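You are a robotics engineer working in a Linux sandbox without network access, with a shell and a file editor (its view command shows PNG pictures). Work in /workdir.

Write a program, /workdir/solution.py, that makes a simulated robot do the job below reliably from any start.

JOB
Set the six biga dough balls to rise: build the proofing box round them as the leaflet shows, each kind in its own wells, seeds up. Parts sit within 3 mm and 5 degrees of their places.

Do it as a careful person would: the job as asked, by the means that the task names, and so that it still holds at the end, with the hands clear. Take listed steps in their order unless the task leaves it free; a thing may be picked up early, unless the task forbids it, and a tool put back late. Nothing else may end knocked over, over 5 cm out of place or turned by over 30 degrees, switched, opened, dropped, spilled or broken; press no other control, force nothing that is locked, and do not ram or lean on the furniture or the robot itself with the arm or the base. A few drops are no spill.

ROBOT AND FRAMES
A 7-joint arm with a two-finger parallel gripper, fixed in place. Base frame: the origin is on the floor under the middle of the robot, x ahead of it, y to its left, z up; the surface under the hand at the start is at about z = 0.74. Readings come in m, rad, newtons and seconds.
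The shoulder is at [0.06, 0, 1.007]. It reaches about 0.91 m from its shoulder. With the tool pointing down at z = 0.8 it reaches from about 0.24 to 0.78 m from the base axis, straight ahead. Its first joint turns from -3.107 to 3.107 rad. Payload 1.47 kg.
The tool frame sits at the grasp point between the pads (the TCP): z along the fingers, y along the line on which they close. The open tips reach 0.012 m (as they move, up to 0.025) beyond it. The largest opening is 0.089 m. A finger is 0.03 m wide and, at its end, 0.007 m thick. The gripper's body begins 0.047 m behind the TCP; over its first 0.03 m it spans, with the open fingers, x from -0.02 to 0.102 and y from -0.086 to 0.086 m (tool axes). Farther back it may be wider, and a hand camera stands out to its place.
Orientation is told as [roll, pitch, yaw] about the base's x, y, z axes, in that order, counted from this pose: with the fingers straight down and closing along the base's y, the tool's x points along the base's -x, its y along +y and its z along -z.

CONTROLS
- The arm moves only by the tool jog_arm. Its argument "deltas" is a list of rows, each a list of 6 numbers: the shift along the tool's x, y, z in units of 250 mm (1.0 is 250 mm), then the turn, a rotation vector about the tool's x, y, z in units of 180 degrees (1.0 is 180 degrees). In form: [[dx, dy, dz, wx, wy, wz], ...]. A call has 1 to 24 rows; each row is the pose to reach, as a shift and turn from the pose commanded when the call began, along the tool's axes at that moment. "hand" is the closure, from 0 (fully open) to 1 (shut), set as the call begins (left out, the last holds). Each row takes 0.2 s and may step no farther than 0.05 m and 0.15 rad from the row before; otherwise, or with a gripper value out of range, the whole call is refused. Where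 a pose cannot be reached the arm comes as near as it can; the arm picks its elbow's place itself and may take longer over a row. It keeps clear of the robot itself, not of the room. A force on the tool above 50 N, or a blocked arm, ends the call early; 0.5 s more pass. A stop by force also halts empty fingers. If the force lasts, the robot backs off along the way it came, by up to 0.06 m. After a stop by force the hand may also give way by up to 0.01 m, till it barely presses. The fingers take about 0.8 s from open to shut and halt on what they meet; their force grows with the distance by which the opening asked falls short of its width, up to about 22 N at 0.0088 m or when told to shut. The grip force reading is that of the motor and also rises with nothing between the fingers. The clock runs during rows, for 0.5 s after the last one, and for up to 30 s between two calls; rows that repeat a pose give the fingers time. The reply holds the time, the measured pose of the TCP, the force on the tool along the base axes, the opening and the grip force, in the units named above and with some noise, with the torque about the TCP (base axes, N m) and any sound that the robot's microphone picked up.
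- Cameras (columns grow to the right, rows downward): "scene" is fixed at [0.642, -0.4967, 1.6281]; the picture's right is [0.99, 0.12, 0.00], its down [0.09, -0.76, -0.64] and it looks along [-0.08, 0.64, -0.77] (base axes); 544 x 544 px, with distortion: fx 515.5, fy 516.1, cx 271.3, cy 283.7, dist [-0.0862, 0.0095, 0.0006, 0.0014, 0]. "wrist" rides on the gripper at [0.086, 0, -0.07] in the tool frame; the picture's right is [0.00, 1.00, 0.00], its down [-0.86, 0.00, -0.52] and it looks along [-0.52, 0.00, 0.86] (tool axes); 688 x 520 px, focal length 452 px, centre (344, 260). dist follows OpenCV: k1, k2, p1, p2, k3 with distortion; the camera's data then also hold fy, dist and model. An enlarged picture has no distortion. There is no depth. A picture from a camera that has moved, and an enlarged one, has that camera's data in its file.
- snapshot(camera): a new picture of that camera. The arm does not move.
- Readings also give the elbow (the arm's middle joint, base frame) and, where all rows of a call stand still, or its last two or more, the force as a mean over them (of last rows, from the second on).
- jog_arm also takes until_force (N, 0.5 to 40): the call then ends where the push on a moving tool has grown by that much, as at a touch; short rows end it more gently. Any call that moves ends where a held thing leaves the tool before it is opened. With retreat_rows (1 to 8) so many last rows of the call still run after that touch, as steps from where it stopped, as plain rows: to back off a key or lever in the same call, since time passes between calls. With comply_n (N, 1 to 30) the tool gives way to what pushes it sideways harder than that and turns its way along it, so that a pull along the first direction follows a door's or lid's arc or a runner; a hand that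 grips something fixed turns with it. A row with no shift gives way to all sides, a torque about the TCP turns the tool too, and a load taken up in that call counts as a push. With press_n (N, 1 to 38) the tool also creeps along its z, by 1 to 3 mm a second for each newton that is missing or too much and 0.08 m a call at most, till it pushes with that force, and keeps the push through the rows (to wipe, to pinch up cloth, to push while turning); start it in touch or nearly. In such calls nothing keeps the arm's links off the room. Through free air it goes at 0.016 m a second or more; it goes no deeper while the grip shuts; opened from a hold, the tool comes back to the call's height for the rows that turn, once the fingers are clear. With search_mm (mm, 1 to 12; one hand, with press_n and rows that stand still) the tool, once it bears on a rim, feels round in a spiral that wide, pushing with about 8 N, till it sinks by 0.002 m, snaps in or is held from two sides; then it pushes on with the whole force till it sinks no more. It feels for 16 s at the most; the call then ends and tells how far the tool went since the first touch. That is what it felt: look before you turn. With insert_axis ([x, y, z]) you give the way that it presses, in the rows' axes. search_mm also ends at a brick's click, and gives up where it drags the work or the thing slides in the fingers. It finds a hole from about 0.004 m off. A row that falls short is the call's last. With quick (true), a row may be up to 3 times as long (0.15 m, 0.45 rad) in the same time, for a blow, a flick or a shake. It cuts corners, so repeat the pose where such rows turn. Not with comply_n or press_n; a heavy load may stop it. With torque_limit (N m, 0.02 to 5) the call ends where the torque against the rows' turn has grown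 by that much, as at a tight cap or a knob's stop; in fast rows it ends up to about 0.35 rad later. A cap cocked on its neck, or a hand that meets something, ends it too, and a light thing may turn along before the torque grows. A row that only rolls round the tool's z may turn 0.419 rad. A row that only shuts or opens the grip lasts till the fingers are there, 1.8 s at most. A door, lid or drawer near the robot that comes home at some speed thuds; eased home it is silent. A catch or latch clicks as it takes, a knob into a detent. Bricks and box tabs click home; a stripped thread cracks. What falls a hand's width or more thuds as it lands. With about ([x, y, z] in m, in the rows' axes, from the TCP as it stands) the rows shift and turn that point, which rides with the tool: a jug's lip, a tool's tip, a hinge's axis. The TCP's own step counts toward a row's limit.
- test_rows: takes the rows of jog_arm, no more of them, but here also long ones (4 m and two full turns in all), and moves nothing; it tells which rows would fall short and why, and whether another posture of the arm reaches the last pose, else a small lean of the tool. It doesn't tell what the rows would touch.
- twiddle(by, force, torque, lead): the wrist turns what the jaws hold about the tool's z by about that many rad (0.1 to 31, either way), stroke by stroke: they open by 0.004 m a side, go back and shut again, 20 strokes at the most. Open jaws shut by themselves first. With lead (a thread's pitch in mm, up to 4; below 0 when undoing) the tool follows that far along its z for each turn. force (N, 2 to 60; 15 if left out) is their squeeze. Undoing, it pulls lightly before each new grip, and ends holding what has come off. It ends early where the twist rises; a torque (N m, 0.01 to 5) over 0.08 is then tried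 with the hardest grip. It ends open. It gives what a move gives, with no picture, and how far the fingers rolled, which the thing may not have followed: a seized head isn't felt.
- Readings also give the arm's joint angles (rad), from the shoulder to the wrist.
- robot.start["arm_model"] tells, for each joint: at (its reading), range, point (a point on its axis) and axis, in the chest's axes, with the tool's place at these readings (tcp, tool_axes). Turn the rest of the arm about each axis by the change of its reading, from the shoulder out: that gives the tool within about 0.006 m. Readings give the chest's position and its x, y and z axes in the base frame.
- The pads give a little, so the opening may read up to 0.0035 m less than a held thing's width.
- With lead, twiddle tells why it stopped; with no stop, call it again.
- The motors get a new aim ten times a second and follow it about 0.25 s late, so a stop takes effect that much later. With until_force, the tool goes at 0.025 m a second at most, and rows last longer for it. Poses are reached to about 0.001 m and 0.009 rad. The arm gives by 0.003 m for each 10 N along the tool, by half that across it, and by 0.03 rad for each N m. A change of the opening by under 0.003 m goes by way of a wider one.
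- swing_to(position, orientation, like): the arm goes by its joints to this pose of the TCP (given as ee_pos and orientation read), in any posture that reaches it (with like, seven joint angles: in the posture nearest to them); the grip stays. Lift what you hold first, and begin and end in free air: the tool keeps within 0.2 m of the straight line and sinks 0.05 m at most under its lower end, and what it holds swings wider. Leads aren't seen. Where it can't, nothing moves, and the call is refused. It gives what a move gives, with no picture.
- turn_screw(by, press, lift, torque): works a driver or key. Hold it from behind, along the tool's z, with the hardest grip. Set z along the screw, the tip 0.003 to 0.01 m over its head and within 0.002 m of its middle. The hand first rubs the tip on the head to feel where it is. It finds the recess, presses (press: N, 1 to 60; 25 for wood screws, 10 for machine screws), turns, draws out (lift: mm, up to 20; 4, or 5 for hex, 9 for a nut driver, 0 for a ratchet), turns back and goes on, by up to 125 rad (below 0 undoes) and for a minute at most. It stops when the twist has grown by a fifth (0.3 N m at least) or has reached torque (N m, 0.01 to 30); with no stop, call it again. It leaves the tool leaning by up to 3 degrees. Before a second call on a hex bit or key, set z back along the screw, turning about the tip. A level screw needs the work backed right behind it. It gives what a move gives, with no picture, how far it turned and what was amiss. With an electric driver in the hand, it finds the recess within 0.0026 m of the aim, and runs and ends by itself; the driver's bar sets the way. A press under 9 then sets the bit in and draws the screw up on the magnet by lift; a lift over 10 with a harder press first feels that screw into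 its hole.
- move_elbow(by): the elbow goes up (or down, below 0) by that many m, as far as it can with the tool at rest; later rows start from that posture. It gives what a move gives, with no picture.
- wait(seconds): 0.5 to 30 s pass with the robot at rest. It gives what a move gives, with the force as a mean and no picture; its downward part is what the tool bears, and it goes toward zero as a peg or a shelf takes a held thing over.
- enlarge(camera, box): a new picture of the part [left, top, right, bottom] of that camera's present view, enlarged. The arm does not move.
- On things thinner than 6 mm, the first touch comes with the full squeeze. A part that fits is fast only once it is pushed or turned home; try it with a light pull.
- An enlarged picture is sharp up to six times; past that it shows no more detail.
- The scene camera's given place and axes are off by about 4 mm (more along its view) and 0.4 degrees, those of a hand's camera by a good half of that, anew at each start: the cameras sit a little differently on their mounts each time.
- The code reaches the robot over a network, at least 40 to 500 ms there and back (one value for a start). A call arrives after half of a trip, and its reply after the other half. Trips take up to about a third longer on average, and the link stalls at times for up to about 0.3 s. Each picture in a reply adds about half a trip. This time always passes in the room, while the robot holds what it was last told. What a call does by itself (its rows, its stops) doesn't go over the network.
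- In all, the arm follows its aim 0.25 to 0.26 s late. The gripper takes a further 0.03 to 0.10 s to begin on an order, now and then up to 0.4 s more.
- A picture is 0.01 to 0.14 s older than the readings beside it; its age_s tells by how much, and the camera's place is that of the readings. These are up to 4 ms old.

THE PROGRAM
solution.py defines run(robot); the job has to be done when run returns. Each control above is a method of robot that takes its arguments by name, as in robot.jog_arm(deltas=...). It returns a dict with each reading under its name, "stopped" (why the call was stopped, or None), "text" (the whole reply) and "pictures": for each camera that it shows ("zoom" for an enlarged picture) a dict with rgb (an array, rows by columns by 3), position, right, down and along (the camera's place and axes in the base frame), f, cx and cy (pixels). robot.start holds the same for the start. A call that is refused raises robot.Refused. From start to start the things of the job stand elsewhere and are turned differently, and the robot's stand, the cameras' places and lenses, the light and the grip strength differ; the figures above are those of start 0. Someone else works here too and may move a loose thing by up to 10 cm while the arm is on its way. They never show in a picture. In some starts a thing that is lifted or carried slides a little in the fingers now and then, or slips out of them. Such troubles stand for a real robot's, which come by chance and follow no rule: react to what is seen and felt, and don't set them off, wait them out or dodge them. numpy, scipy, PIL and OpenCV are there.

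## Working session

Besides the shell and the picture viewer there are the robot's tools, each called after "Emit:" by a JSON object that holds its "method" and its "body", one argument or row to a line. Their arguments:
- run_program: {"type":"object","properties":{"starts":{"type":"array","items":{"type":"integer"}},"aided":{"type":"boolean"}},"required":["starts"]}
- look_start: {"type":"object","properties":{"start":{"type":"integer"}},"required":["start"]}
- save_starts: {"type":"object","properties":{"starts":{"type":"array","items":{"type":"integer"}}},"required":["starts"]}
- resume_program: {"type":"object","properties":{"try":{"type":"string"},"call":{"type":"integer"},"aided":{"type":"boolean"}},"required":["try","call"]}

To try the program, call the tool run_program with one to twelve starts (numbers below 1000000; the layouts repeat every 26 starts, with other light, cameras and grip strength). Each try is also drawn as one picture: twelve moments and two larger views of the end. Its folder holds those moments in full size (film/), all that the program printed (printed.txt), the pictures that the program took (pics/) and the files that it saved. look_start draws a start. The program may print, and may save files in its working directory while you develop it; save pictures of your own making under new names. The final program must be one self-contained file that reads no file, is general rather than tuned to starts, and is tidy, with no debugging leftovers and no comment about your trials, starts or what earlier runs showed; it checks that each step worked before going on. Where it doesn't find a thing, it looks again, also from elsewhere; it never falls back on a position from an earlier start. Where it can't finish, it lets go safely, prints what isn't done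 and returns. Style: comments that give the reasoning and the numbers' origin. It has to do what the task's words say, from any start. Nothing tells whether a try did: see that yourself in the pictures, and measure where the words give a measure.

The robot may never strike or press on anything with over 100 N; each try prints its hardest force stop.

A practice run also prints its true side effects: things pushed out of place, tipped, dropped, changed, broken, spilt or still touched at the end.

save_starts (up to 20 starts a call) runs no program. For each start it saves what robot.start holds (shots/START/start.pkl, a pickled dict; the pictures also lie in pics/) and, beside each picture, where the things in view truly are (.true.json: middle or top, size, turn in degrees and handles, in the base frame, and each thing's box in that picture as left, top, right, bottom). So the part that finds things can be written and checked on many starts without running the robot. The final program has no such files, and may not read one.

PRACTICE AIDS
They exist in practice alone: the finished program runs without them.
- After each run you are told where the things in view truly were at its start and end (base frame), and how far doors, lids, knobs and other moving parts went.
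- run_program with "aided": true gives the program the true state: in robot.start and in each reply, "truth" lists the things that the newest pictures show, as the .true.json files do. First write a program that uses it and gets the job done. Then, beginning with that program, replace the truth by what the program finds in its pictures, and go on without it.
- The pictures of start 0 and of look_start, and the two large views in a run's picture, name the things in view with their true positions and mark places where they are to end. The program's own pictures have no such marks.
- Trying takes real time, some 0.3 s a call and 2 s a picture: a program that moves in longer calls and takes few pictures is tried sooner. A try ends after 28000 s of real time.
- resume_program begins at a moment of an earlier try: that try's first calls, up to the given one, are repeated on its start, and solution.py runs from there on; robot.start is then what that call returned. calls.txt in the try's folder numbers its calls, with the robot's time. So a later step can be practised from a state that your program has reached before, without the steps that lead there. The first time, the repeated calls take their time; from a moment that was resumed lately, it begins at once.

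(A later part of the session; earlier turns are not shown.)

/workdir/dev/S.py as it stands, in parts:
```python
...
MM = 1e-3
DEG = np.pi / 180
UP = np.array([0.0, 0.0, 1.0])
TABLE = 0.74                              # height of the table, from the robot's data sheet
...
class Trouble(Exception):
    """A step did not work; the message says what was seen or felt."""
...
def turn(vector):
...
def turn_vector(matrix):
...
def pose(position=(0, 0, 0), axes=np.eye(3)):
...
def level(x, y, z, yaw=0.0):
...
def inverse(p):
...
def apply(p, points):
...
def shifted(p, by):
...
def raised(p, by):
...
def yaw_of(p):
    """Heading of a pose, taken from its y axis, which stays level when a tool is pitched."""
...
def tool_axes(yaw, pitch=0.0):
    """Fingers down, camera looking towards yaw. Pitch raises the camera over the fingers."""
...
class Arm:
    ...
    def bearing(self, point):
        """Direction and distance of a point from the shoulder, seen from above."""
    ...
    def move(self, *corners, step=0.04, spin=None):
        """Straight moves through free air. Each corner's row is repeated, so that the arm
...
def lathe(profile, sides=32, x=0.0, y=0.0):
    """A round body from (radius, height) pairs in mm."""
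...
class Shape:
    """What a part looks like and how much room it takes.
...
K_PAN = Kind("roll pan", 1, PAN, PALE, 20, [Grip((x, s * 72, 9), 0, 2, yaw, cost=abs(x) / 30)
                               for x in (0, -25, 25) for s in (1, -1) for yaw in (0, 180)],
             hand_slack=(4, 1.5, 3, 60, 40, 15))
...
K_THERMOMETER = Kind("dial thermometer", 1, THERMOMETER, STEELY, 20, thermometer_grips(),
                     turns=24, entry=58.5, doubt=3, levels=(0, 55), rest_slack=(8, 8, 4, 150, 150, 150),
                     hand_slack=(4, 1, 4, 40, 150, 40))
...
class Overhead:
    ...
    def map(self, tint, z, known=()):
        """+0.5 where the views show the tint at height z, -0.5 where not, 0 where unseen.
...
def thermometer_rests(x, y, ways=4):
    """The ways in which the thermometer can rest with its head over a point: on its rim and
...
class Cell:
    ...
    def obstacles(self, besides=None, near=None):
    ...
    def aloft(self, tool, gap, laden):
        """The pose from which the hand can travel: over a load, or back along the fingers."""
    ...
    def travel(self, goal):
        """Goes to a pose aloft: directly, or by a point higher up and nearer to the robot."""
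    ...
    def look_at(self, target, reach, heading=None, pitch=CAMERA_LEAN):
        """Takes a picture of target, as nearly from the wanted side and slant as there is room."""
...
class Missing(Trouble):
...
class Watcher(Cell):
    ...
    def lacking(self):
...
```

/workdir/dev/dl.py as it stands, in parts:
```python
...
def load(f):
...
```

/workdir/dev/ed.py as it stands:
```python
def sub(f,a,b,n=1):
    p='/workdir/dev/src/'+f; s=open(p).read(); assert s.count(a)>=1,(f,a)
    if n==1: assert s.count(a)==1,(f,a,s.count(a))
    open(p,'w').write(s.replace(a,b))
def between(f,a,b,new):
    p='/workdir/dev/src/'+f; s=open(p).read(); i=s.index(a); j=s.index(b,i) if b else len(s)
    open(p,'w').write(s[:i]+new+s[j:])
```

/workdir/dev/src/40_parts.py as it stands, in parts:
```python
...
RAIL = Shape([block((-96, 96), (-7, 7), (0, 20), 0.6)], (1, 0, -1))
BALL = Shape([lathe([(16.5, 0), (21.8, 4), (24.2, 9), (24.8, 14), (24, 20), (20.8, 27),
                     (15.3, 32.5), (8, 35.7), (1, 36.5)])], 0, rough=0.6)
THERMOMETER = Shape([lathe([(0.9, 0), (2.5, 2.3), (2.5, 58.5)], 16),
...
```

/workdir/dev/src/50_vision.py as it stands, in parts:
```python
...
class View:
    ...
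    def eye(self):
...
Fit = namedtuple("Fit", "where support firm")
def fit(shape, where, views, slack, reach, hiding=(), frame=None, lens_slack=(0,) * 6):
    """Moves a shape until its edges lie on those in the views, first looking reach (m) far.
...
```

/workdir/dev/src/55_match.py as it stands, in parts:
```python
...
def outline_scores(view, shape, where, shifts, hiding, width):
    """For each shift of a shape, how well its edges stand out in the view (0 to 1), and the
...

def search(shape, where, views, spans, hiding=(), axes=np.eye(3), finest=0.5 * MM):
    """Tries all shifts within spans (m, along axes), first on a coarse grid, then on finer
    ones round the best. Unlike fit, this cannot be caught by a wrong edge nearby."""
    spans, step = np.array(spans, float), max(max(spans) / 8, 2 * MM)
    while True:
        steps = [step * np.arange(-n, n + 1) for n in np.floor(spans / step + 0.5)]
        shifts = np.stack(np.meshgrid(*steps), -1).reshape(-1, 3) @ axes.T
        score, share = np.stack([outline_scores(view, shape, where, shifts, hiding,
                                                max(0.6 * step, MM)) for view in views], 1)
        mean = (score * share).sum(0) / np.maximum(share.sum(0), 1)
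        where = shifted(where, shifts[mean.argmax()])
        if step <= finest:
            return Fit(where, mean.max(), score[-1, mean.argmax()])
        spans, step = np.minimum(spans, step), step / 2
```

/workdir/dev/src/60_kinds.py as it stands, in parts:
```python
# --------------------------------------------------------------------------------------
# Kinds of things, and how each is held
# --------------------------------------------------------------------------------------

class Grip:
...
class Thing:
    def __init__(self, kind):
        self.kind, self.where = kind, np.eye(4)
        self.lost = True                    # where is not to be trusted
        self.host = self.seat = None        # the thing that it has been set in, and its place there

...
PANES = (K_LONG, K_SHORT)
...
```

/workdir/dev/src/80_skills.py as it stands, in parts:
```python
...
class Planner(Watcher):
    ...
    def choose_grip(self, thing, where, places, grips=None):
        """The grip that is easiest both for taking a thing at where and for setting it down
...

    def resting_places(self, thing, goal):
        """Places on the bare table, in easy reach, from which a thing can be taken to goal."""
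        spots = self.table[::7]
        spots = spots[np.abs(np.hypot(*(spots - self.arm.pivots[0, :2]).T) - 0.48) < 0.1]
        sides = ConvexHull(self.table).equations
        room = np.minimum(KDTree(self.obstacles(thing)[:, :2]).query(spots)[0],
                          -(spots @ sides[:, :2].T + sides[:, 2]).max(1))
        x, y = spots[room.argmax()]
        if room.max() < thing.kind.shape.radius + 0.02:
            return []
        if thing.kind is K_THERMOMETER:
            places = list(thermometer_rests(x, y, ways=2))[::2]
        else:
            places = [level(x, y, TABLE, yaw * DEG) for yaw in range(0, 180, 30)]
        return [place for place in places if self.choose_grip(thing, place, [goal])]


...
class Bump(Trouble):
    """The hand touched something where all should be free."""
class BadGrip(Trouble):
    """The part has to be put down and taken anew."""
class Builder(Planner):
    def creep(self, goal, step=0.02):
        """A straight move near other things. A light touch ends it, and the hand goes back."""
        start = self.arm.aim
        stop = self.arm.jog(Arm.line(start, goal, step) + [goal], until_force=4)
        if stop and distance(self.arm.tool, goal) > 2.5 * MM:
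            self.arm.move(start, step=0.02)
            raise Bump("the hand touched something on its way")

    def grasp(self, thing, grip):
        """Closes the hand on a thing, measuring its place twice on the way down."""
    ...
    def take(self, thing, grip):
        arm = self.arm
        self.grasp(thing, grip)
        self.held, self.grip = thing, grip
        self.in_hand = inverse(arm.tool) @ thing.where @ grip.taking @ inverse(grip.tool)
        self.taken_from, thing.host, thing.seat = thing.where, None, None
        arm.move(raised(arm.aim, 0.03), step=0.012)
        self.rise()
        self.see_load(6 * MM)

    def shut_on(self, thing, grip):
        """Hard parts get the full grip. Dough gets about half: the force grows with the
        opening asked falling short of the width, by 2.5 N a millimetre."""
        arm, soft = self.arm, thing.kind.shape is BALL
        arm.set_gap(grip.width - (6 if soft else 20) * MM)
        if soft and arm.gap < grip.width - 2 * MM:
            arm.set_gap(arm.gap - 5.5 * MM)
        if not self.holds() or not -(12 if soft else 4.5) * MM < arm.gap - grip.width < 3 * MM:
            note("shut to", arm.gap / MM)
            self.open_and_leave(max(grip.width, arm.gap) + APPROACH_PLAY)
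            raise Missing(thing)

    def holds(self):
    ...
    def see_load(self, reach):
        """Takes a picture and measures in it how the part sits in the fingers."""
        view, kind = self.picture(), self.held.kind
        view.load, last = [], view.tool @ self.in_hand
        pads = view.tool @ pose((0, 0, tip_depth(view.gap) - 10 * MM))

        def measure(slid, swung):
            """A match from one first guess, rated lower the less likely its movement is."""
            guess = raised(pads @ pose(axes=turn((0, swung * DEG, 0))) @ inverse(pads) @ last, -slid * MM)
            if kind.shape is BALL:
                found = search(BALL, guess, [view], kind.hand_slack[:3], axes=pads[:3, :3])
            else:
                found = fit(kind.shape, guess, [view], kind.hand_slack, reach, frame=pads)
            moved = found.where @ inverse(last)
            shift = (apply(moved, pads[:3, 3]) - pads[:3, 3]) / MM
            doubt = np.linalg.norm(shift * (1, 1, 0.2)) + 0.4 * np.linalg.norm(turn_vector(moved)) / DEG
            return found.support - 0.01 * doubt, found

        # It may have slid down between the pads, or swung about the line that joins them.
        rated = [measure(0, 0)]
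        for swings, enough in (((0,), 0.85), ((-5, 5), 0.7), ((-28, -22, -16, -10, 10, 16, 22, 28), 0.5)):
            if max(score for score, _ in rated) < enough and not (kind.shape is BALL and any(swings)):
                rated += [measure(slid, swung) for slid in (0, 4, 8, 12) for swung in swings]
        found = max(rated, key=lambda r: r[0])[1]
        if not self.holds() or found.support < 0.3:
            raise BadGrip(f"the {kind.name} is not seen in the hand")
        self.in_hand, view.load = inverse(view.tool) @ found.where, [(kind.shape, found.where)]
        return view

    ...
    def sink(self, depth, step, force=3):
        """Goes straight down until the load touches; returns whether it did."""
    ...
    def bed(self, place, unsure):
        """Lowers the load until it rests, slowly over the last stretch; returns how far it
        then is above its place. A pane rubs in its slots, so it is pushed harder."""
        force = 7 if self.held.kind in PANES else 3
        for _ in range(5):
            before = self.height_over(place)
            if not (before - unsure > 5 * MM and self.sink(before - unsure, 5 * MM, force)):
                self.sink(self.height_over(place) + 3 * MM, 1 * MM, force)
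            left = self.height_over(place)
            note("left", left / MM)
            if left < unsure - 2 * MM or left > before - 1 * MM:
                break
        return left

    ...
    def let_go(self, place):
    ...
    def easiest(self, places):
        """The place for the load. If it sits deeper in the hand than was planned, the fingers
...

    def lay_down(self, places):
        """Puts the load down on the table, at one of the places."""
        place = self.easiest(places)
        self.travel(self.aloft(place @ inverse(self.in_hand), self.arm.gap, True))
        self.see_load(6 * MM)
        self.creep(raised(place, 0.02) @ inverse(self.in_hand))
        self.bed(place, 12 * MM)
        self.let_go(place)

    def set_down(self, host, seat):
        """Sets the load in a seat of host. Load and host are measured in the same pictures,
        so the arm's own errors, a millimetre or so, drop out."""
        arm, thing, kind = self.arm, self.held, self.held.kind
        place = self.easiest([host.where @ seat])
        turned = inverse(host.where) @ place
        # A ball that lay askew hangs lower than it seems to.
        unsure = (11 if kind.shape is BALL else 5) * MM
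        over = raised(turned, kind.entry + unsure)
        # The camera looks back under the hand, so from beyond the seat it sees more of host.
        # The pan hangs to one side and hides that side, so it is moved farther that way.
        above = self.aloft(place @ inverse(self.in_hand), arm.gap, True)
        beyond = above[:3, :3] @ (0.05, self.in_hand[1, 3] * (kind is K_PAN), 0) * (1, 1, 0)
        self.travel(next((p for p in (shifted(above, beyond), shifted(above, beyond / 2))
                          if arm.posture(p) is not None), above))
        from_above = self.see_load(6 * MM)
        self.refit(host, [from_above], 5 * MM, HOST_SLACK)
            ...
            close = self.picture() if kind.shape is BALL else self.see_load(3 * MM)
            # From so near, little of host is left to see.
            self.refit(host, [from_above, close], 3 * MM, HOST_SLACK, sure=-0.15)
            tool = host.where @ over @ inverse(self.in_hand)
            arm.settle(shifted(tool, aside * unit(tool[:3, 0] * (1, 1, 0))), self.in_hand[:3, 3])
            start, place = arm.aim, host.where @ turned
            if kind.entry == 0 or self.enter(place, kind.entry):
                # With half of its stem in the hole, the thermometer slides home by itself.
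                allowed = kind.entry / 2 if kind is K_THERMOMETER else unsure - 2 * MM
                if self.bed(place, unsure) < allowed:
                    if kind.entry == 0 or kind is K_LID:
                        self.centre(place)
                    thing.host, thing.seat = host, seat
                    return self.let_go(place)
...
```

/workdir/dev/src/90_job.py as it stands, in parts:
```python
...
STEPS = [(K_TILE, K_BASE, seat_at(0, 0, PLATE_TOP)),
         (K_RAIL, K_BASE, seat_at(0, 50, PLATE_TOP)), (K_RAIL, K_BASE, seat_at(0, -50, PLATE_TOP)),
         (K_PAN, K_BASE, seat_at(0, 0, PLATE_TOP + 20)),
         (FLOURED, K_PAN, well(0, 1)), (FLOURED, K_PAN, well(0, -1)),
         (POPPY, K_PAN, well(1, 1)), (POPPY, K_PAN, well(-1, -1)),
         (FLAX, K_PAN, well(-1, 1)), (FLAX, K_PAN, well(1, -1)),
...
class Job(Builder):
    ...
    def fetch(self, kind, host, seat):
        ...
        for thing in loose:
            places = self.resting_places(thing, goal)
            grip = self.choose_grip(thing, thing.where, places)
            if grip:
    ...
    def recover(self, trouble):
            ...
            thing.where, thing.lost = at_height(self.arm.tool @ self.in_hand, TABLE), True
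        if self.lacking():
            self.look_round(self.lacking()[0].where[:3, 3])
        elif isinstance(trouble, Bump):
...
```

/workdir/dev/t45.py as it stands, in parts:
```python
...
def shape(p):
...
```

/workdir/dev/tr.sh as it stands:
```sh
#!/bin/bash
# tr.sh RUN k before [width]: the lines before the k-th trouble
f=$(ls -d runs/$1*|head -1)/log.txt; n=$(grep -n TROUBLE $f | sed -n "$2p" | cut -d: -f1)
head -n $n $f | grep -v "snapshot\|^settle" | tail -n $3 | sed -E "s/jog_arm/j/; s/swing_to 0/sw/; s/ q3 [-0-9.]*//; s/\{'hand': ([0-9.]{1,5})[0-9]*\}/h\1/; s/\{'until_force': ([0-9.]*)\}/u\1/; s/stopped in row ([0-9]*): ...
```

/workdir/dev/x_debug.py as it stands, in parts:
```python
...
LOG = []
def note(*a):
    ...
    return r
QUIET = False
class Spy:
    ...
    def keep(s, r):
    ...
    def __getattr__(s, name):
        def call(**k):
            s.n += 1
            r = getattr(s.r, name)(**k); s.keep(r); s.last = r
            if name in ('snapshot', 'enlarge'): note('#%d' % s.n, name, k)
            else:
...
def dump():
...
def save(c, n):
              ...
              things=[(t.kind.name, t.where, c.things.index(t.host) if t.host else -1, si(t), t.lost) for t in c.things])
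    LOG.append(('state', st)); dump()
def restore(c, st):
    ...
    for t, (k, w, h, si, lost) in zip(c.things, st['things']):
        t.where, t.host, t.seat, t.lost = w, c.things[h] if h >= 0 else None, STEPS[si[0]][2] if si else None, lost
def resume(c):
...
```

```bash
cd /workdir; cat > dev/t42.py <<'E'
import pickle,numpy as np,sys
sys.path.insert(0,'dev')
from S import *
from scipy.optimize import least_squares
np.set_printoptions(suppress=True,linewidth=200,precision=2)
data=pickle.load(open('/tmp/balls.pkl','rb'))
Z=np.array([4,8,12,16,20,24,28,31]); R0=np.array([22,24.3,24.8,24.8,24.3,22.8,20.3,17.3])
N=[np.vstack([o[0] for o in obs]) for s,n,c,obs in data]; H=[np.concatenate([o[0]@(o[1]-c) for o in obs])/MM for s,n,c,obs in data]; K=[n[0]=='p' for s,n,c,obs in data]
def res(p):
    r=np.r_[16.5,p[:8],12,1]; z=np.r_[0,Z,34.4,36.5]
    return np.concatenate([h-n[:,:2]@p[9+2*k:11+2*k]-p[8]*K[k]-(np.sqrt(1-n[:,2:]**2)*r+n[:,2:]*z).max(1) for k,(n,h) in enumerate(zip(N,H))]+[p[9:]*.3,np.diff(p[:8],3)*2])
r=least_squares(res,np.r_[R0,0,np.zeros(2*len(N))],loss='cauchy',f_scale=.3); print(Z,r.x[:9]); e=res(r.x)[:sum(map(len,N))]; el=np.degrees(np.arcsin(np.vstack(N)[:,2]))
print(np.array([np.median(e[abs(el-b)<2.5]) for b in range(-25,41,5)]),np.median(abs(e)))
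E
python3 dev/t42.py
```

```text
[ 4  8 12 16 20 24 28 31] [19.96 22.93 24.18 24.34 24.27 23.55 20.95 18.31  0.23]
[-0.05  0.06  0.09  0.01 -0.16 -0.02 -0.12  0.07  0.03 -0.05 -0.03  0.06  0.04 -0.03] 0.1311846558313121
```

```bash
cd /workdir/dev && python3 - <<'E'
from ed import *
sub('40_parts.py','''BALL = Shape([lathe([(16.5, 0), (21.8, 4), (24.2, 9), (24.8, 14), (24, 20), (20.8, 27),
                     (15.3, 32.5), (8, 35.7), (1, 36.5)])], 0, rough=0.6)''','''BALL = Shape([lathe([(16, 0), (20.1, 4), (23, 8), (24.3, 12), (24.5, 16), (24.4, 20), (23.6, 24),
                     (21.1, 28), (18.3, 31), (12, 34.4), (1, 36.5)], 48)], 0, rough=0.6)''')
between('55_match.py','def search(',None,'''def search(shape, where, views, spans, hiding=(), axes=np.eye(3), finest=0.5 * MM, costs=(0, 0, 0)):
    """Tries all shifts within spans (m, along axes), first on a coarse grid, then on finer
    ones round the best. Unlike fit, this cannot be caught by a wrong edge nearby. costs are
    taken off the score for each millimetre along the axes."""
    first, spans, step = where, np.array(spans, float), max(max(spans) / 8, 2 * MM)
    while True:
        steps = [step * np.arange(-n, n + 1) for n in np.floor(spans / step + 0.5)]
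        shifts = np.stack(np.meshgrid(*steps), -1).reshape(-1, 3) @ axes.T
        score, share = np.stack([outline_scores(view, shape, where, shifts, hiding,
                                                max(0.6 * step, MM)) for view in views], 1)
        mean = (score * share).sum(0) / np.maximum(share.sum(0), 1)
        best = np.argmax(mean - np.abs(((where - first)[:3, 3] + shifts) @ axes) @ costs / MM)
        where = shifted(where, shifts[best])
        if step <= finest:
            return Fit(where, mean[best], score[-1, best])
        spans, step = np.minimum(spans, step), step / 2


''')
between('80_skills.py','        def measure(slid, swung):','        if not self.holds() or found.support < 0.3:','''        def measure(slid, swung):
            """A match from one first guess, rated lower the less likely its movement is."""
            guess = raised(pads @ pose(axes=turn((0, swung * DEG, 0))) @ inverse(pads) @ last, -slid * MM)
            found = fit(kind.shape, guess, [view], kind.hand_slack, reach, frame=pads)
            moved = found.where @ inverse(last)
            shift = (apply(moved, pads[:3, 3]) - pads[:3, 3]) / MM
            doubt = np.linalg.norm(shift * (1, 1, 0.2)) + 0.4 * np.linalg.norm(turn_vector(moved)) / DEG
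            return found.support - 0.01 * doubt, found

        # It may have slid down between the pads, or swung about the line that joins them.
        if kind.shape is BALL:
            # Only its size tells a ball's distance, and poorly, so a shift counts as a slide.
            found = search(BALL, last, [view], (4 * MM, 2 * MM, 12 * MM),
                           axes=turn(UP * yaw_of(pads)), costs=(0.03, 0.02, 0.005))
        else:
            rated = [measure(0, 0)]
            for swings, enough in (((0,), 0.72), ((-5, 5), 0.62), ((-28, -22, -16, -10, 10, 16, 22, 28), 0.5)):
                if max(score for score, _ in rated) < enough + 0.1 * (kind is not K_PAN):
                    rated += [measure(slid, swung) for slid in (0, 4, 8, 12) for swung in swings]
            found = max(rated, key=lambda r: r[0])[1]
''')
sub('80_skills.py','((0,), 0.72), ((-5, 5), 0.62), ((-28, -22, -16, -10, 10, 16, 22, 28), 0.5))','((0,), 0.72), ((-5, 5), 0.6), ((-28, -22, -16, -10, 10, 16, 22, 28), 0.4))')
sub('80_skills.py','''        unsure = (11 if kind.shape is BALL else 5) * MM
''','''        unsure = (14 if kind.shape is BALL else 5) * MM
''')
sub('80_skills.py','''                allowed = kind.entry / 2 if kind is K_THERMOMETER else unsure - 2 * MM
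                if self.bed(place, unsure) < allowed:
''','''                if self.bed(place, unsure) < (kind.entry / 2 if kind is K_THERMOMETER else 3.5 * MM):
''')
sub('80_skills.py','''            arm.move(start, step=0.02)
        raise Trouble(f"the {kind.name} does not go in")''','''            arm.move(start, step=0.02)
            if kind.shape is BALL:
                break
        raise BadGrip(f"the {kind.name} does not go in")''')
sub('80_skills.py','''            if left < unsure - 2 * MM or left > before - 1 * MM:
''','''            if left < 3 * MM or left > before - 1 * MM:
''')
E
grep -n "def bed" -A14 src/80_skills.py
```

```text
211:    def bed(self, place, unsure):
212-        """Lowers the load until it rests, slowly over the last stretch; returns how far it
213-        then is above its place. A pane rubs in its slots, so it is pushed harder."""
214-        force = 7 if self.held.kind in PANES else 3
215-        for _ in range(5):
216-            before = self.height_over(place)
217-            if not (before - unsure > 5 * MM and self.sink(before - unsure, 5 * MM, force)):
218-                self.sink(self.height_over(place) + 3 * MM, 1 * MM, force)
219-            left = self.height_over(place)
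220-            note("left", left / MM)
221-            if left < 3 * MM or left > before - 1 * MM:
222-                break
223-        return left
224-
225-    def centre(self, place):
```

```bash
cd /workdir/dev && python3 - <<'E'
from ed import *
between('80_skills.py','    def resting_places(self, thing, goal):','''

# --------------------------------------------------------------------------------------
# Taking and setting down''','''    def resting_places(self, thing):
        """Places for a thing at the most open spot in easy reach or, if it does not fit
        there, the place that it came from."""
        spots = self.table[::7]
        spots = spots[np.abs(np.hypot(*(spots - self.arm.pivots[0, :2]).T) - 0.48) < 0.1]
        sides = ConvexHull(self.table).equations
        room = np.minimum(KDTree(self.obstacles(thing)[:, :2]).query(spots)[0],
                          -(spots @ sides[:, :2].T + sides[:, 2]).max(1))
        x, y = spots[room.argmax()]
        if room.max() < thing.kind.shape.radius + 0.01:
            return [thing.home]
        if thing.kind is K_THERMOMETER:
            return list(thermometer_rests(x, y, ways=2))[::2]
        return [level(x, y, TABLE, yaw * DEG) for yaw in range(0, 180, 30)]
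''')
sub('80_skills.py','''        self.taken_from, thing.host, thing.seat = thing.where, None, None
''','''        thing.home = thing.home if thing.host else thing.where
        thing.host = thing.seat = None
''')
sub('60_kinds.py','''        self.kind, self.where = kind, np.eye(4)
''','''        self.kind, self.where = kind, np.eye(4)
        self.home = self.where              # where it last stood on the table
''')
between('80_skills.py','    def lay_down(self, places):','    def set_down(','''    def lay_down(self, places):
        """Puts the load down on the table: at one of the places or else as it hangs.
        It may roll or rock there, so it has to be looked for again."""
        arm, thing = self.arm, self.held
        try:
            tool = self.easiest(places) @ inverse(self.in_hand)
        except BadGrip:
            tool = pose(axes=tool_axes(arm.bearing(places[0][:3, 3])[0] + np.pi))
            load = apply(tool @ self.in_hand, thing.kind.shape.cloud)
            tool[:3, 3] = places[0][:3, 3] - (*load.mean(0)[:2], min(load[:, 2].min(), -0.025))
        self.travel(self.aloft(tool, arm.gap, True))
        self.creep(raised(tool, 0.025))
        self.sink(0.03, 1.5 * MM)
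        self.let_go(arm.tool @ self.in_hand)
        thing.lost = True

''')
sub('90_job.py','''            places = self.resting_places(thing, goal)
''','''            places = [p for p in self.resting_places(thing) if self.choose_grip(thing, p, [goal])]
''')
sub('90_job.py','''                raise Missing(thing)
        raise Bump(f"there is no way''','''                raise Trouble(f"the {kind.name} had to be laid down first")
        raise Bump(f"there is no way''')
sub('90_job.py','''        if self.lacking():
            self.look_round''','''        elif self.held and isinstance(trouble, BadGrip) and self.held.kind not in PANES:
            self.lay_down(self.resting_places(self.held))
        if self.lacking():
            self.look_round''')
E
python3 - <<'E'
s=open('/workdir/dev/x_debug.py').read()
s=s.replace("""            r = getattr(s.r, name)(**k); s.keep(r); s.last = r
""","""            t0 = time.time(); r = getattr(s.r, name)(**k); s.keep(r); s.last = r
            WALL[name] = WALL.get(name, 0) + time.time() - t0
""").replace("QUIET = False","QUIET = False; WALL = {}; T0 = time.time()")
s=s.replace("    LOG.append(('state', st)); dump()","    LOG.append(('state', st)); dump(); note('wall %.0f cpu %.0f' % (time.time() - T0, time.process_time()), *['%s %.0f' % x for x in WALL.items()])")
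s=s.replace("t.where, t.host, t.seat, t.lost = w,","t.home = w; t.where, t.host, t.seat, t.lost = w,")
open('/workdir/dev/x_debug.py','w').write(s)
open('/workdir/dev/x_balls.py','w').write('''
_check = Job.check
def check(self, thing):
    if thing.kind.shape is not BALL: return _check(self, thing)
    middle = apply(thing.where, BALL.middle)
    v = self.look_at(middle, 0.2)
    LOG.append(('ballview', v.n, thing.kind.name, thing.where.copy(), thing.host.where.copy(), thing.seat))
Job.check = check
RNG = np.random.default_rng(int(time.time() * 1e3) % 100000)
for k in (5, 7, 9):
    STEPS[k][2][:2, 3] += RNG.uniform(-2.5, 2.5, 2) * MM
''')
E
cd ..; python3 dev/build.py dev/x_debug.py dev/x_run.py dev/x_balls.py; python3 -c "import solution"
```

```text
(no output)
```

Emit:
{"method": "run_program", "body": {
  "starts": [53,55,57,59],
  "aided": true
}}

```text
start 53: the program ran to its end; ended at 1521 s after 603 calls; force stops 0; side effects: none; picture: runs/026_start53/film.png
truly, at the start (base frame, m): proofing box base middle [0.474, -0.043, 0.799], turned -91.0 degrees; terracotta warming tile middle [0.324, 0.026, 0.748], turned -92.0 degrees; roll pan middle [0.645, -0.338, 0.752], turned -174.0 degrees; wooden rail middle [0.598, -0.04, 0.75], turned -90.0 degrees; wooden rail middle [0.647, -0.065, 0.75], turned -102.0 degrees; floured dough ball middle [0.298, -0.199, 0.764], turned -179.0 degrees; floured dough ball middle [0.469, -0.519, 0.758], turned 63.0 degrees; poppy seed dough ball middle [0.35, -0.381, 0.77], turned 108.0 degrees; poppy seed dough ball middle [0.369, -0.522, 0.758], turned 32.0 degrees; flax seed dough ball middle [0.433, -0.378, 0.77], turned -47.0 degrees; flax seed dough ball middle [0.291, -0.49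, 0.758], turned -76.0 degrees; short side pane middle [0.529, 0.248, 0.797], turned -97.0 degrees; short side pane middle [0.569, 0.244, 0.797], turned -97.0 degrees; long side pane middle [0.608, 0.239, 0.797], turned -97.0 degrees; long side pane middle [0.648, 0.234, 0.797], turned -97.0 degrees; proofing box lid middle [0.39, 0.344, 0.759], turned 91.0 degrees
truly, at the end (base frame, m): proofing box base middle [0.474, -0.043, 0.799], turned -91.0 degrees; roll pan middle [0.475, -0.044, 0.792], turned -91.0 degrees; wooden rail middle [0.523, -0.044, 0.77], turned 89.0 degrees; floured dough ball middle [0.505, -0.043, 0.802], turned -34.0 degrees; floured dough ball middle [0.44, -0.043, 0.802], turned -128.0 degrees; poppy seed dough ball middle [0.506, -0.111, 0.802], turned 47.0 degrees; poppy seed dough ball middle [0.445, 0.019, 0.802], turned -13.0 degrees; flax seed dough ball middle [0.499, 0.026, 0.806], turned -176.0 degrees; flax seed dough ball middle [0.442, -0.105, 0.802], turned -32.0 degrees; short side pane middle [0.529, 0.248, 0.797], turned -97.0 degrees; short side pane middle [0.569, 0.244, 0.797], turned -97.0 degrees; long side pane middle [0.608, 0.239, 0.797], turned -97.0 degrees; long side pane middle [0.648, 0.234, 0.797], turned -97.0 degrees; proofing box lid middle [0.39, 0.344, 0.759], turned 91.0 degrees; dial thermometer middle [0.616, -0.504, 0.753], turned -11.0 degrees; slotted pane stand middle [0.587, 0.241, 0.755], turned -97.0 degrees
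lost []
Trying again: the floured dough ball does not go in.
Trying again: a move ended early (stopped in row 3: the held thing left the tool; the commanded pose is now the measured one).
Trying again: there is no way to take the flax seed dough ball.
Trying again: there is no way to take the flax seed dough ball.
Trying again: there is no way to take the flax seed dough ball.
Trying again: there is no way to take the flax seed dough ball.
Trying again: there is no way to take the flax seed dough ball.
Trying again: there is no way to take the flax seed dough ball.
Traceback (most recent call last):
  File "solution.py", line 1883, in run
    try: job(robot)
         ~~~^^^^^^^
  File "solution.py", line 1898, in job
    c.put(k, c.one(hk), seat)
    ~~~~~^^^^^^^^^^^^^^^^^^^^
  File "solution.py", line 1808, in put
    raise Trouble(f"the {kind.name} is not in its place")
<run_path>.Trouble: the flax seed dough ball is not in its place

start 55: the program ran to its end; ended at 1577 s after 662 calls; force stops 0; side effects: proof meter is still touched; picture: runs/026_start55/film.png
truly, at the start (base frame, m): proofing box base middle [0.461, 0.029, 0.799], turned -90.0 degrees; terracotta warming tile middle [0.296, 0.01, 0.748], turned -88.0 degrees; roll pan middle [0.547, -0.226, 0.752], turned 86.0 degrees; wooden rail middle [0.6, 0.018, 0.75], turned 96.0 degrees; wooden rail middle [0.68, 0.087, 0.75], turned -80.0 degrees; floured dough ball middle [0.314, -0.108, 0.758], turned 89.0 degrees; floured dough ball middle [0.617, -0.457, 0.758], turned -153.0 degrees; poppy seed dough ball middle [0.269, -0.276, 0.763], turned -83.0 degrees; poppy seed dough ball middle [0.373, -0.445, 0.758], turned -91.0 degrees; flax seed dough ball middle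 [0.274, -0.398, 0.764], turned 131.0 degrees; flax seed dough ball middle [0.384, -0.369, 0.77], turned 14.0 degrees; short side pane middle [0.54, 0.294, 0.797], turned -64.0 degrees; short side pane middle [0.576, 0.311, 0.797], turned -64.0 degrees; long side pane middle [0.612, 0.329, 0.797], turned -64.0 degrees; long side pane middle [0.647, 0.347, 0.797], turned -64.0 degrees; proofing box lid middle [0.376, 0.355, 0.759], turned -93.0 degrees
truly, at the end (base frame, m): proofing box base middle [0.46, 0.029, 0.799], turned -89.0 degrees; roll pan middle [0.46, 0.029, 0.792], turned -89.0 degrees; wooden rail middle [0.511, 0.03, 0.77], turned -89.0 degrees; floured dough ball middle [0.43, 0.029, 0.802], turned 0.0 degrees; floured dough ball middle [0.494, 0.029, 0.802], turned -167.0 degrees; poppy seed dough ball middle [0.425, 0.091, 0.802], turned 11.0 degrees; poppy seed dough ball middle [0.497, -0.036, 0.802], turned 166.0 degrees; flax seed dough ball middle [0.49, 0.093, 0.802], turned -2.0 degrees; flax seed dough ball middle [0.43, -0.039, 0.802], turned 60.0 degrees; short side pane middle [0.462, -0.085, 0.809], turned -179.0 degrees; short side pane middle [0.458, 0.144, 0.809], turned 1.0 degrees; long side pane middle [0.376, 0.028, 0.809], turned -89.0 degrees; long side pane middle [0.545, 0.03, 0.809], turned -89.0 degrees; proofing box lid middle [0.461, 0.028, 0.868], turned -89.0 degrees; dial thermometer middle [0.56, -0.238, 0.93], turned 92.0 degrees; thermometer block middle [0.538, -0.425, 0.772], turned -90.0 degrees
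lost []
Trying again: the poppy seed dough ball does not go in.
Trying again: the flax seed dough ball does not go in.
Trying again: there is no way to take the dial thermometer.
Trying again: the dial thermometer had to be laid down first.
Trying again: the dial thermometer cannot be set down as it is held.
Trying again: the dial thermometer cannot be set down as it is held.
Trying again: the dial thermometer cannot be set down as it is held.
Trying again: the dial thermometer cannot be set down as it is held.
Trying again: the dial thermometer cannot be set down as it is held.
Traceback (most recent call last):
  File "solution.py", line 1883, in run
    try: job(robot)
         ~~~^^^^^^^
  File "solution.py", line 1898, in job
    c.put(k, c.one(hk), seat)
    ~~~~~^^^^^^^^^^^^^^^^^^^^
  File "solution.py", line 1808, in put
    raise Trouble(f"the {kind.name} is not in its place")
<run_path>.Trouble: the dial thermometer is not in its place

start 57: the program ran to its end; ended at 556 s after 262 calls; force stops 7, the hardest at 59 N; side effects: none; picture: runs/026_start57/film.png
truly, at the start (base frame, m): proofing box base middle [0.435, 0.26, 0.799], turned -40.0 degrees; terracotta warming tile middle [0.383, 0.087, 0.748], turned 135.0 degrees; roll pan middle [0.73, 0.164, 0.752], turned -49.0 degrees; wooden rail middle [0.523, 0.378, 0.75], turned 125.0 degrees; wooden rail middle [0.573, 0.409, 0.75], turned -45.0 degrees; floured dough ball middle [0.749, -0.149, 0.758], turned -40.0 degrees; floured dough ball middle [0.732, -0.062, 0.77], turned -70.0 degrees; poppy seed dough ball middle [0.585, -0.068, 0.77], turned -42.0 degrees; poppy seed dough ball middle [0.511, -0.011, 0.77], turned 3.0 degrees; flax seed dough ball middle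 [0.658, -0.197, 0.758], turned -18.0 degrees; flax seed dough ball middle [0.638, -0.009, 0.77], turned -42.0 degrees; short side pane middle [0.308, 0.497, 0.797], turned -41.0 degrees; short side pane middle [0.334, 0.527, 0.797], turned -41.0 degrees; long side pane middle [0.36, 0.557, 0.797], turned -41.0 degrees; long side pane middle [0.387, 0.588, 0.797], turned -41.0 degrees; proofing box lid middle [0.186, 0.41, 0.759], turned -43.0 degrees
truly, at the end (base frame, m): proofing box base middle [0.435, 0.26, 0.799], turned -40.0 degrees; roll pan middle [0.437, 0.259, 0.792], turned -40.0 degrees; wooden rail middle [0.404, 0.221, 0.77], turned -40.0 degrees; floured dough ball middle [0.46, 0.283, 0.802], turned -35.0 degrees; floured dough ball middle [0.415, 0.234, 0.802], turned -35.0 degrees; poppy seed dough ball middle [0.503, 0.242, 0.802], turned 128.0 degrees; poppy seed dough ball middle [0.017, 0.528, 0.758], turned 3.0 degrees; flax seed dough ball middle [0.658, -0.197, 0.758], turned -18.0 degrees; flax seed dough ball middle [0.638, -0.009, 0.77], turned -42.0 degrees; short side pane middle [0.308, 0.497, 0.797], turned -41.0 degrees; short side pane middle [0.334, 0.527, 0.797], turned -41.0 degrees; long side pane middle [0.36, 0.557, 0.797], turned -41.0 degrees; long side pane middle [0.387, 0.588, 0.797], turned -41.0 degrees; proofing box lid middle [0.186, 0.41, 0.759], turned -43.0 degrees; dial thermometer middle [0.858, -0.022, 0.776], turned -32.0 degrees
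lost []
Trying again: the poppy seed dough ball does not go in.
Trying again: a swing ended early (the force on the tool passed its limit at 58 N (the readings are from after the stop); the commanded pose is now the measured one).
Trying again: a swing ended early (the force on the tool passed its limit at 50 N (the readings are from after the stop); the commanded pose is now the measured one).
Trying again: a swing ended early (the force on the tool passed its limit at 56 N (the readings are from after the stop); the commanded pose is now the measured one).
Trying again: a swing ended early (the force on the tool passed its limit at 59 N (the readings are from after the stop); the commanded pose is now the measured one).
Trying again: a swing ended early (the force on the tool passed its limit at 50 N (the readings are from after the stop); the commanded pose is now the measured one).
Trying again: a swing ended early (the force on the tool passed its limit at 50 N (the readings are from after the stop); the commanded pose is now the measured one).
Traceback (most recent call last):
  File "solution.py", line 1883, in run
    try: job(robot)
         ~~~^^^^^^^
  File "solution.py", line 1898, in job
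    c.put(k, c.one(hk), seat)
    ~~~~~^^^^^^^^^^^^^^^^^^^^
  File "solution.py", line 1808, in put
    raise Trouble(f"the {kind.name} is not in its place")
<run_path>.Trouble: the poppy seed dough ball is not in its place

start 59: the program ran to its end; ended at 1758 s after 823 calls; force stops 0; side effects: none; picture: runs/026_start59/film.png
truly, at the start (base frame, m): proofing box base middle [0.463, -0.09, 0.799], turned -90.0 degrees; terracotta warming tile middle [0.306, -0.109, 0.748], turned -116.0 degrees; roll pan middle [0.539, -0.367, 0.752], turned -93.0 degrees; wooden rail middle [0.606, -0.035, 0.75], turned -93.0 degrees; wooden rail middle [0.655, -0.115, 0.75], turned -84.0 degrees; floured dough ball middle [0.4, -0.405, 0.77], turned -96.0 degrees; floured dough ball middle [0.683, -0.354, 0.758], turned -38.0 degrees; poppy seed dough ball middle [0.411, -0.289, 0.77], turned -47.0 degrees; poppy seed dough ball middle [0.377, -0.496, 0.77], turned 82.0 degrees; flax seed dough ball middle [0.625, -0.532, 0.758], turned -61.0 degrees; flax seed dough ball middle [0.47, -0.52, 0.758], turned 156.0 degrees; short side pane middle [0.526, 0.2, 0.797], turned -77.0 degrees; short side pane middle [0.565, 0.21, 0.797], turned -77.0 degrees; long side pane middle [0.604, 0.219, 0.797], turned -77.0 degrees; long side pane middle [0.643, 0.228, 0.797], turned -77.0 degrees; proofing box lid middle [0.376, 0.201, 0.759], turned -88.0 degrees
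truly, at the end (base frame, m): proofing box base middle [0.463, -0.09, 0.799], turned -90.0 degrees; roll pan middle [0.464, -0.09, 0.792], turned -89.0 degrees; floured dough ball middle [0.429, -0.091, 0.802], turned 69.0 degrees; floured dough ball middle [0.494, -0.088, 0.802], turned 112.0 degrees; poppy seed dough ball middle [0.499, -0.155, 0.802], turned -136.0 degrees; poppy seed dough ball middle [0.431, -0.029, 0.802], turned 37.0 degrees; flax seed dough ball middle [0.432, -0.155, 0.802], turned 165.0 degrees; flax seed dough ball middle [0.493, -0.027, 0.802], turned 22.0 degrees; short side pane middle [0.464, 0.025, 0.809], turned 180.0 degrees; short side pane middle [0.464, -0.205, 0.809], turned -180.0 degrees; long side pane middle [0.549, -0.091, 0.809], turned 90.0 degrees; long side pane middle [0.378, -0.091, 0.809], turned 90.0 degrees; proofing box lid middle [0.465, -0.089, 0.868], turned 90.0 degrees; dial thermometer middle [0.464, -0.088, 0.865], turned -118.0 degrees; leaflet middle [0.819, -0.085, 0.873], turned -94.0 degrees; slotted pane stand middle [0.583, 0.214, 0.755], turned -77.0 degrees
lost []
Trying again: the floured dough ball is not where it was.
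Trying again: the flax seed dough ball does not go in.
Trying again: the long side pane does not go in.
Trying again: the long side pane does not go in.
Trying again: the long side pane does not go in.
Trying again: the long side pane does not go in.
Trying again: the dial thermometer had to be laid down first.
Trying again: the dial thermometer cannot be set down as it is held.
```

```bash
cd /workdir; for s in 53 55 57 59; do grep "^wall" runs/026_start$s/log.txt | tail -1; done; grep -E "^wall|=====" runs/026_start59/log.txt | paste - - | cut -c1-130; dev/tr.sh 026_start57 2 12
```

```text
wall 904 cpu 169 swing_to 94 snapshot 129 jog_arm 431
wall 1442 cpu 221 swing_to 125 snapshot 205 jog_arm 820
wall 680 cpu 138 swing_to 66 snapshot 95 jog_arm 298
wall 2504 cpu 384 swing_to 174 snapshot 280 jog_arm 1569
===== 0 terracotta warming tile after call 28	wall 268 cpu 114 swing_to 44 snapshot 28
===== 1 wooden rail after call 54	wall 339 cpu 116 swing_to 48 snapshot 39 jog_arm 53
===== 2 wooden rail after call 95	wall 434 cpu 119 swing_to 52 snapshot 50 jog_arm 131
===== 3 roll pan after call 151	wall 559 cpu 122 swing_to 53 snapshot 64 jog_arm 237
===== 4 floured dough ball after call 173	wall 610 cpu 126 swing_to 55 snapshot 74 jog_arm 273
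===== 5 floured dough ball after call 196	wall 666 cpu 132 swing_to 58 snapshot 84 jog_arm 310
===== 6 poppy seed dough ball after call 227	wall 745 cpu 143 swing_to 76 snapshot 99 jog_arm 345
===== 7 poppy seed dough ball after call 254	wall 818 cpu 154 swing_to 78 snapshot 109 jog_arm 393
===== 8 flax seed dough ball after call 278	wall 892 cpu 166 swing_to 84 snapshot 121 jog_arm 439
===== 9 flax seed dough ball after call 301	wall 965 cpu 181 swing_to 94 snapshot 131 jog_arm 476
===== 10 long side pane after call 360	wall 1145 cpu 207 swing_to 107 snapshot 153 jog_arm 595
===== 11 long side pane after call 615	wall 1769 cpu 218 swing_to 112 snapshot 198 jog_arm 1156
===== 12 short side pane after call 669	wall 1901 cpu 222 swing_to 115 snapshot 213 jog_arm 1267
===== 13 short side pane after call 692	wall 1962 cpu 225 swing_to 118 snapshot 224 jog_arm 1312
===== 14 proofing box lid after call 719	wall 2024 cpu 227 swing_to 120 snapshot 234 jog_arm 1359
===== 15 dial thermometer after call 747	wall 2094 cpu 230 swing_to 128 snapshot 248 jog_arm 1404
wall 2504 cpu 384 swing_to 174 snapshot 280 jog_arm 1569	
TROUBLE the poppy seed dough ball does not go in
#234 505.7 j 6 [367.6,277.2,901.9] F [-0.3,-0.8,-0.2] [-0.01,0.02,-0.01] gap 46.2/16N 
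#235 509.3 j 13 [17.,526.8,901.1] F [-0.4,0.3,-0.3] [-0.03,-0.03,0.03] gap 46.2/16N 
#236 514.5 j 8 u4 [15.1,527.3,793.5] F [0.2,0.,-0.4] [0.01,0.01,-0.03] gap 46.2/15N 
#237 517.3 j 20 u3 [15.1,527.7,780.2] F [0.1,-0.2,-0.4] [-0.01,0.02,0.02] gap 46.2/15N TOUCH10
#238 518.5 j 1 h0.414 [15.,527.7,780.2] F [-1.2,-0.6,0.3] [-0.01,0.,-0.01] gap 51.7/0N 
#239 520.2 j 5 [17.9,527.9,820.1] F [0.1,0.5,-1.7] [-0.01,0.05,-0.01] gap 51.7/0N 
#240 522.2 j 6 [16.2,528.3,896.3] F [0.1,-0.3,0.3] [-0.02,-0.03,0.02] gap 51.7/0N 
#241 523.6 j 1 h0.0 [16.2,528.3,896.2] F [0.,0.7,-0.4] [-0.01,0.02,0.01] gap 89.0/0N 
#242 526.5 sw [18.2,490.1,1067.9] F [0.4,0.6,0.4] [-0.01,0.02,0.02] gap 89.0/0N 
#244 529.1 sw [0.7,539.7,1067.8] F [-0.1,-1.4,-3.] [0.11,-0.01,-0.06] gap 89.0/0N the force on the tool passed its limit at 58 N (
TROUBLE a swing ended early (the force on the tool passed its limit at 58 N (the readings are from after the stop); the commanded 
```

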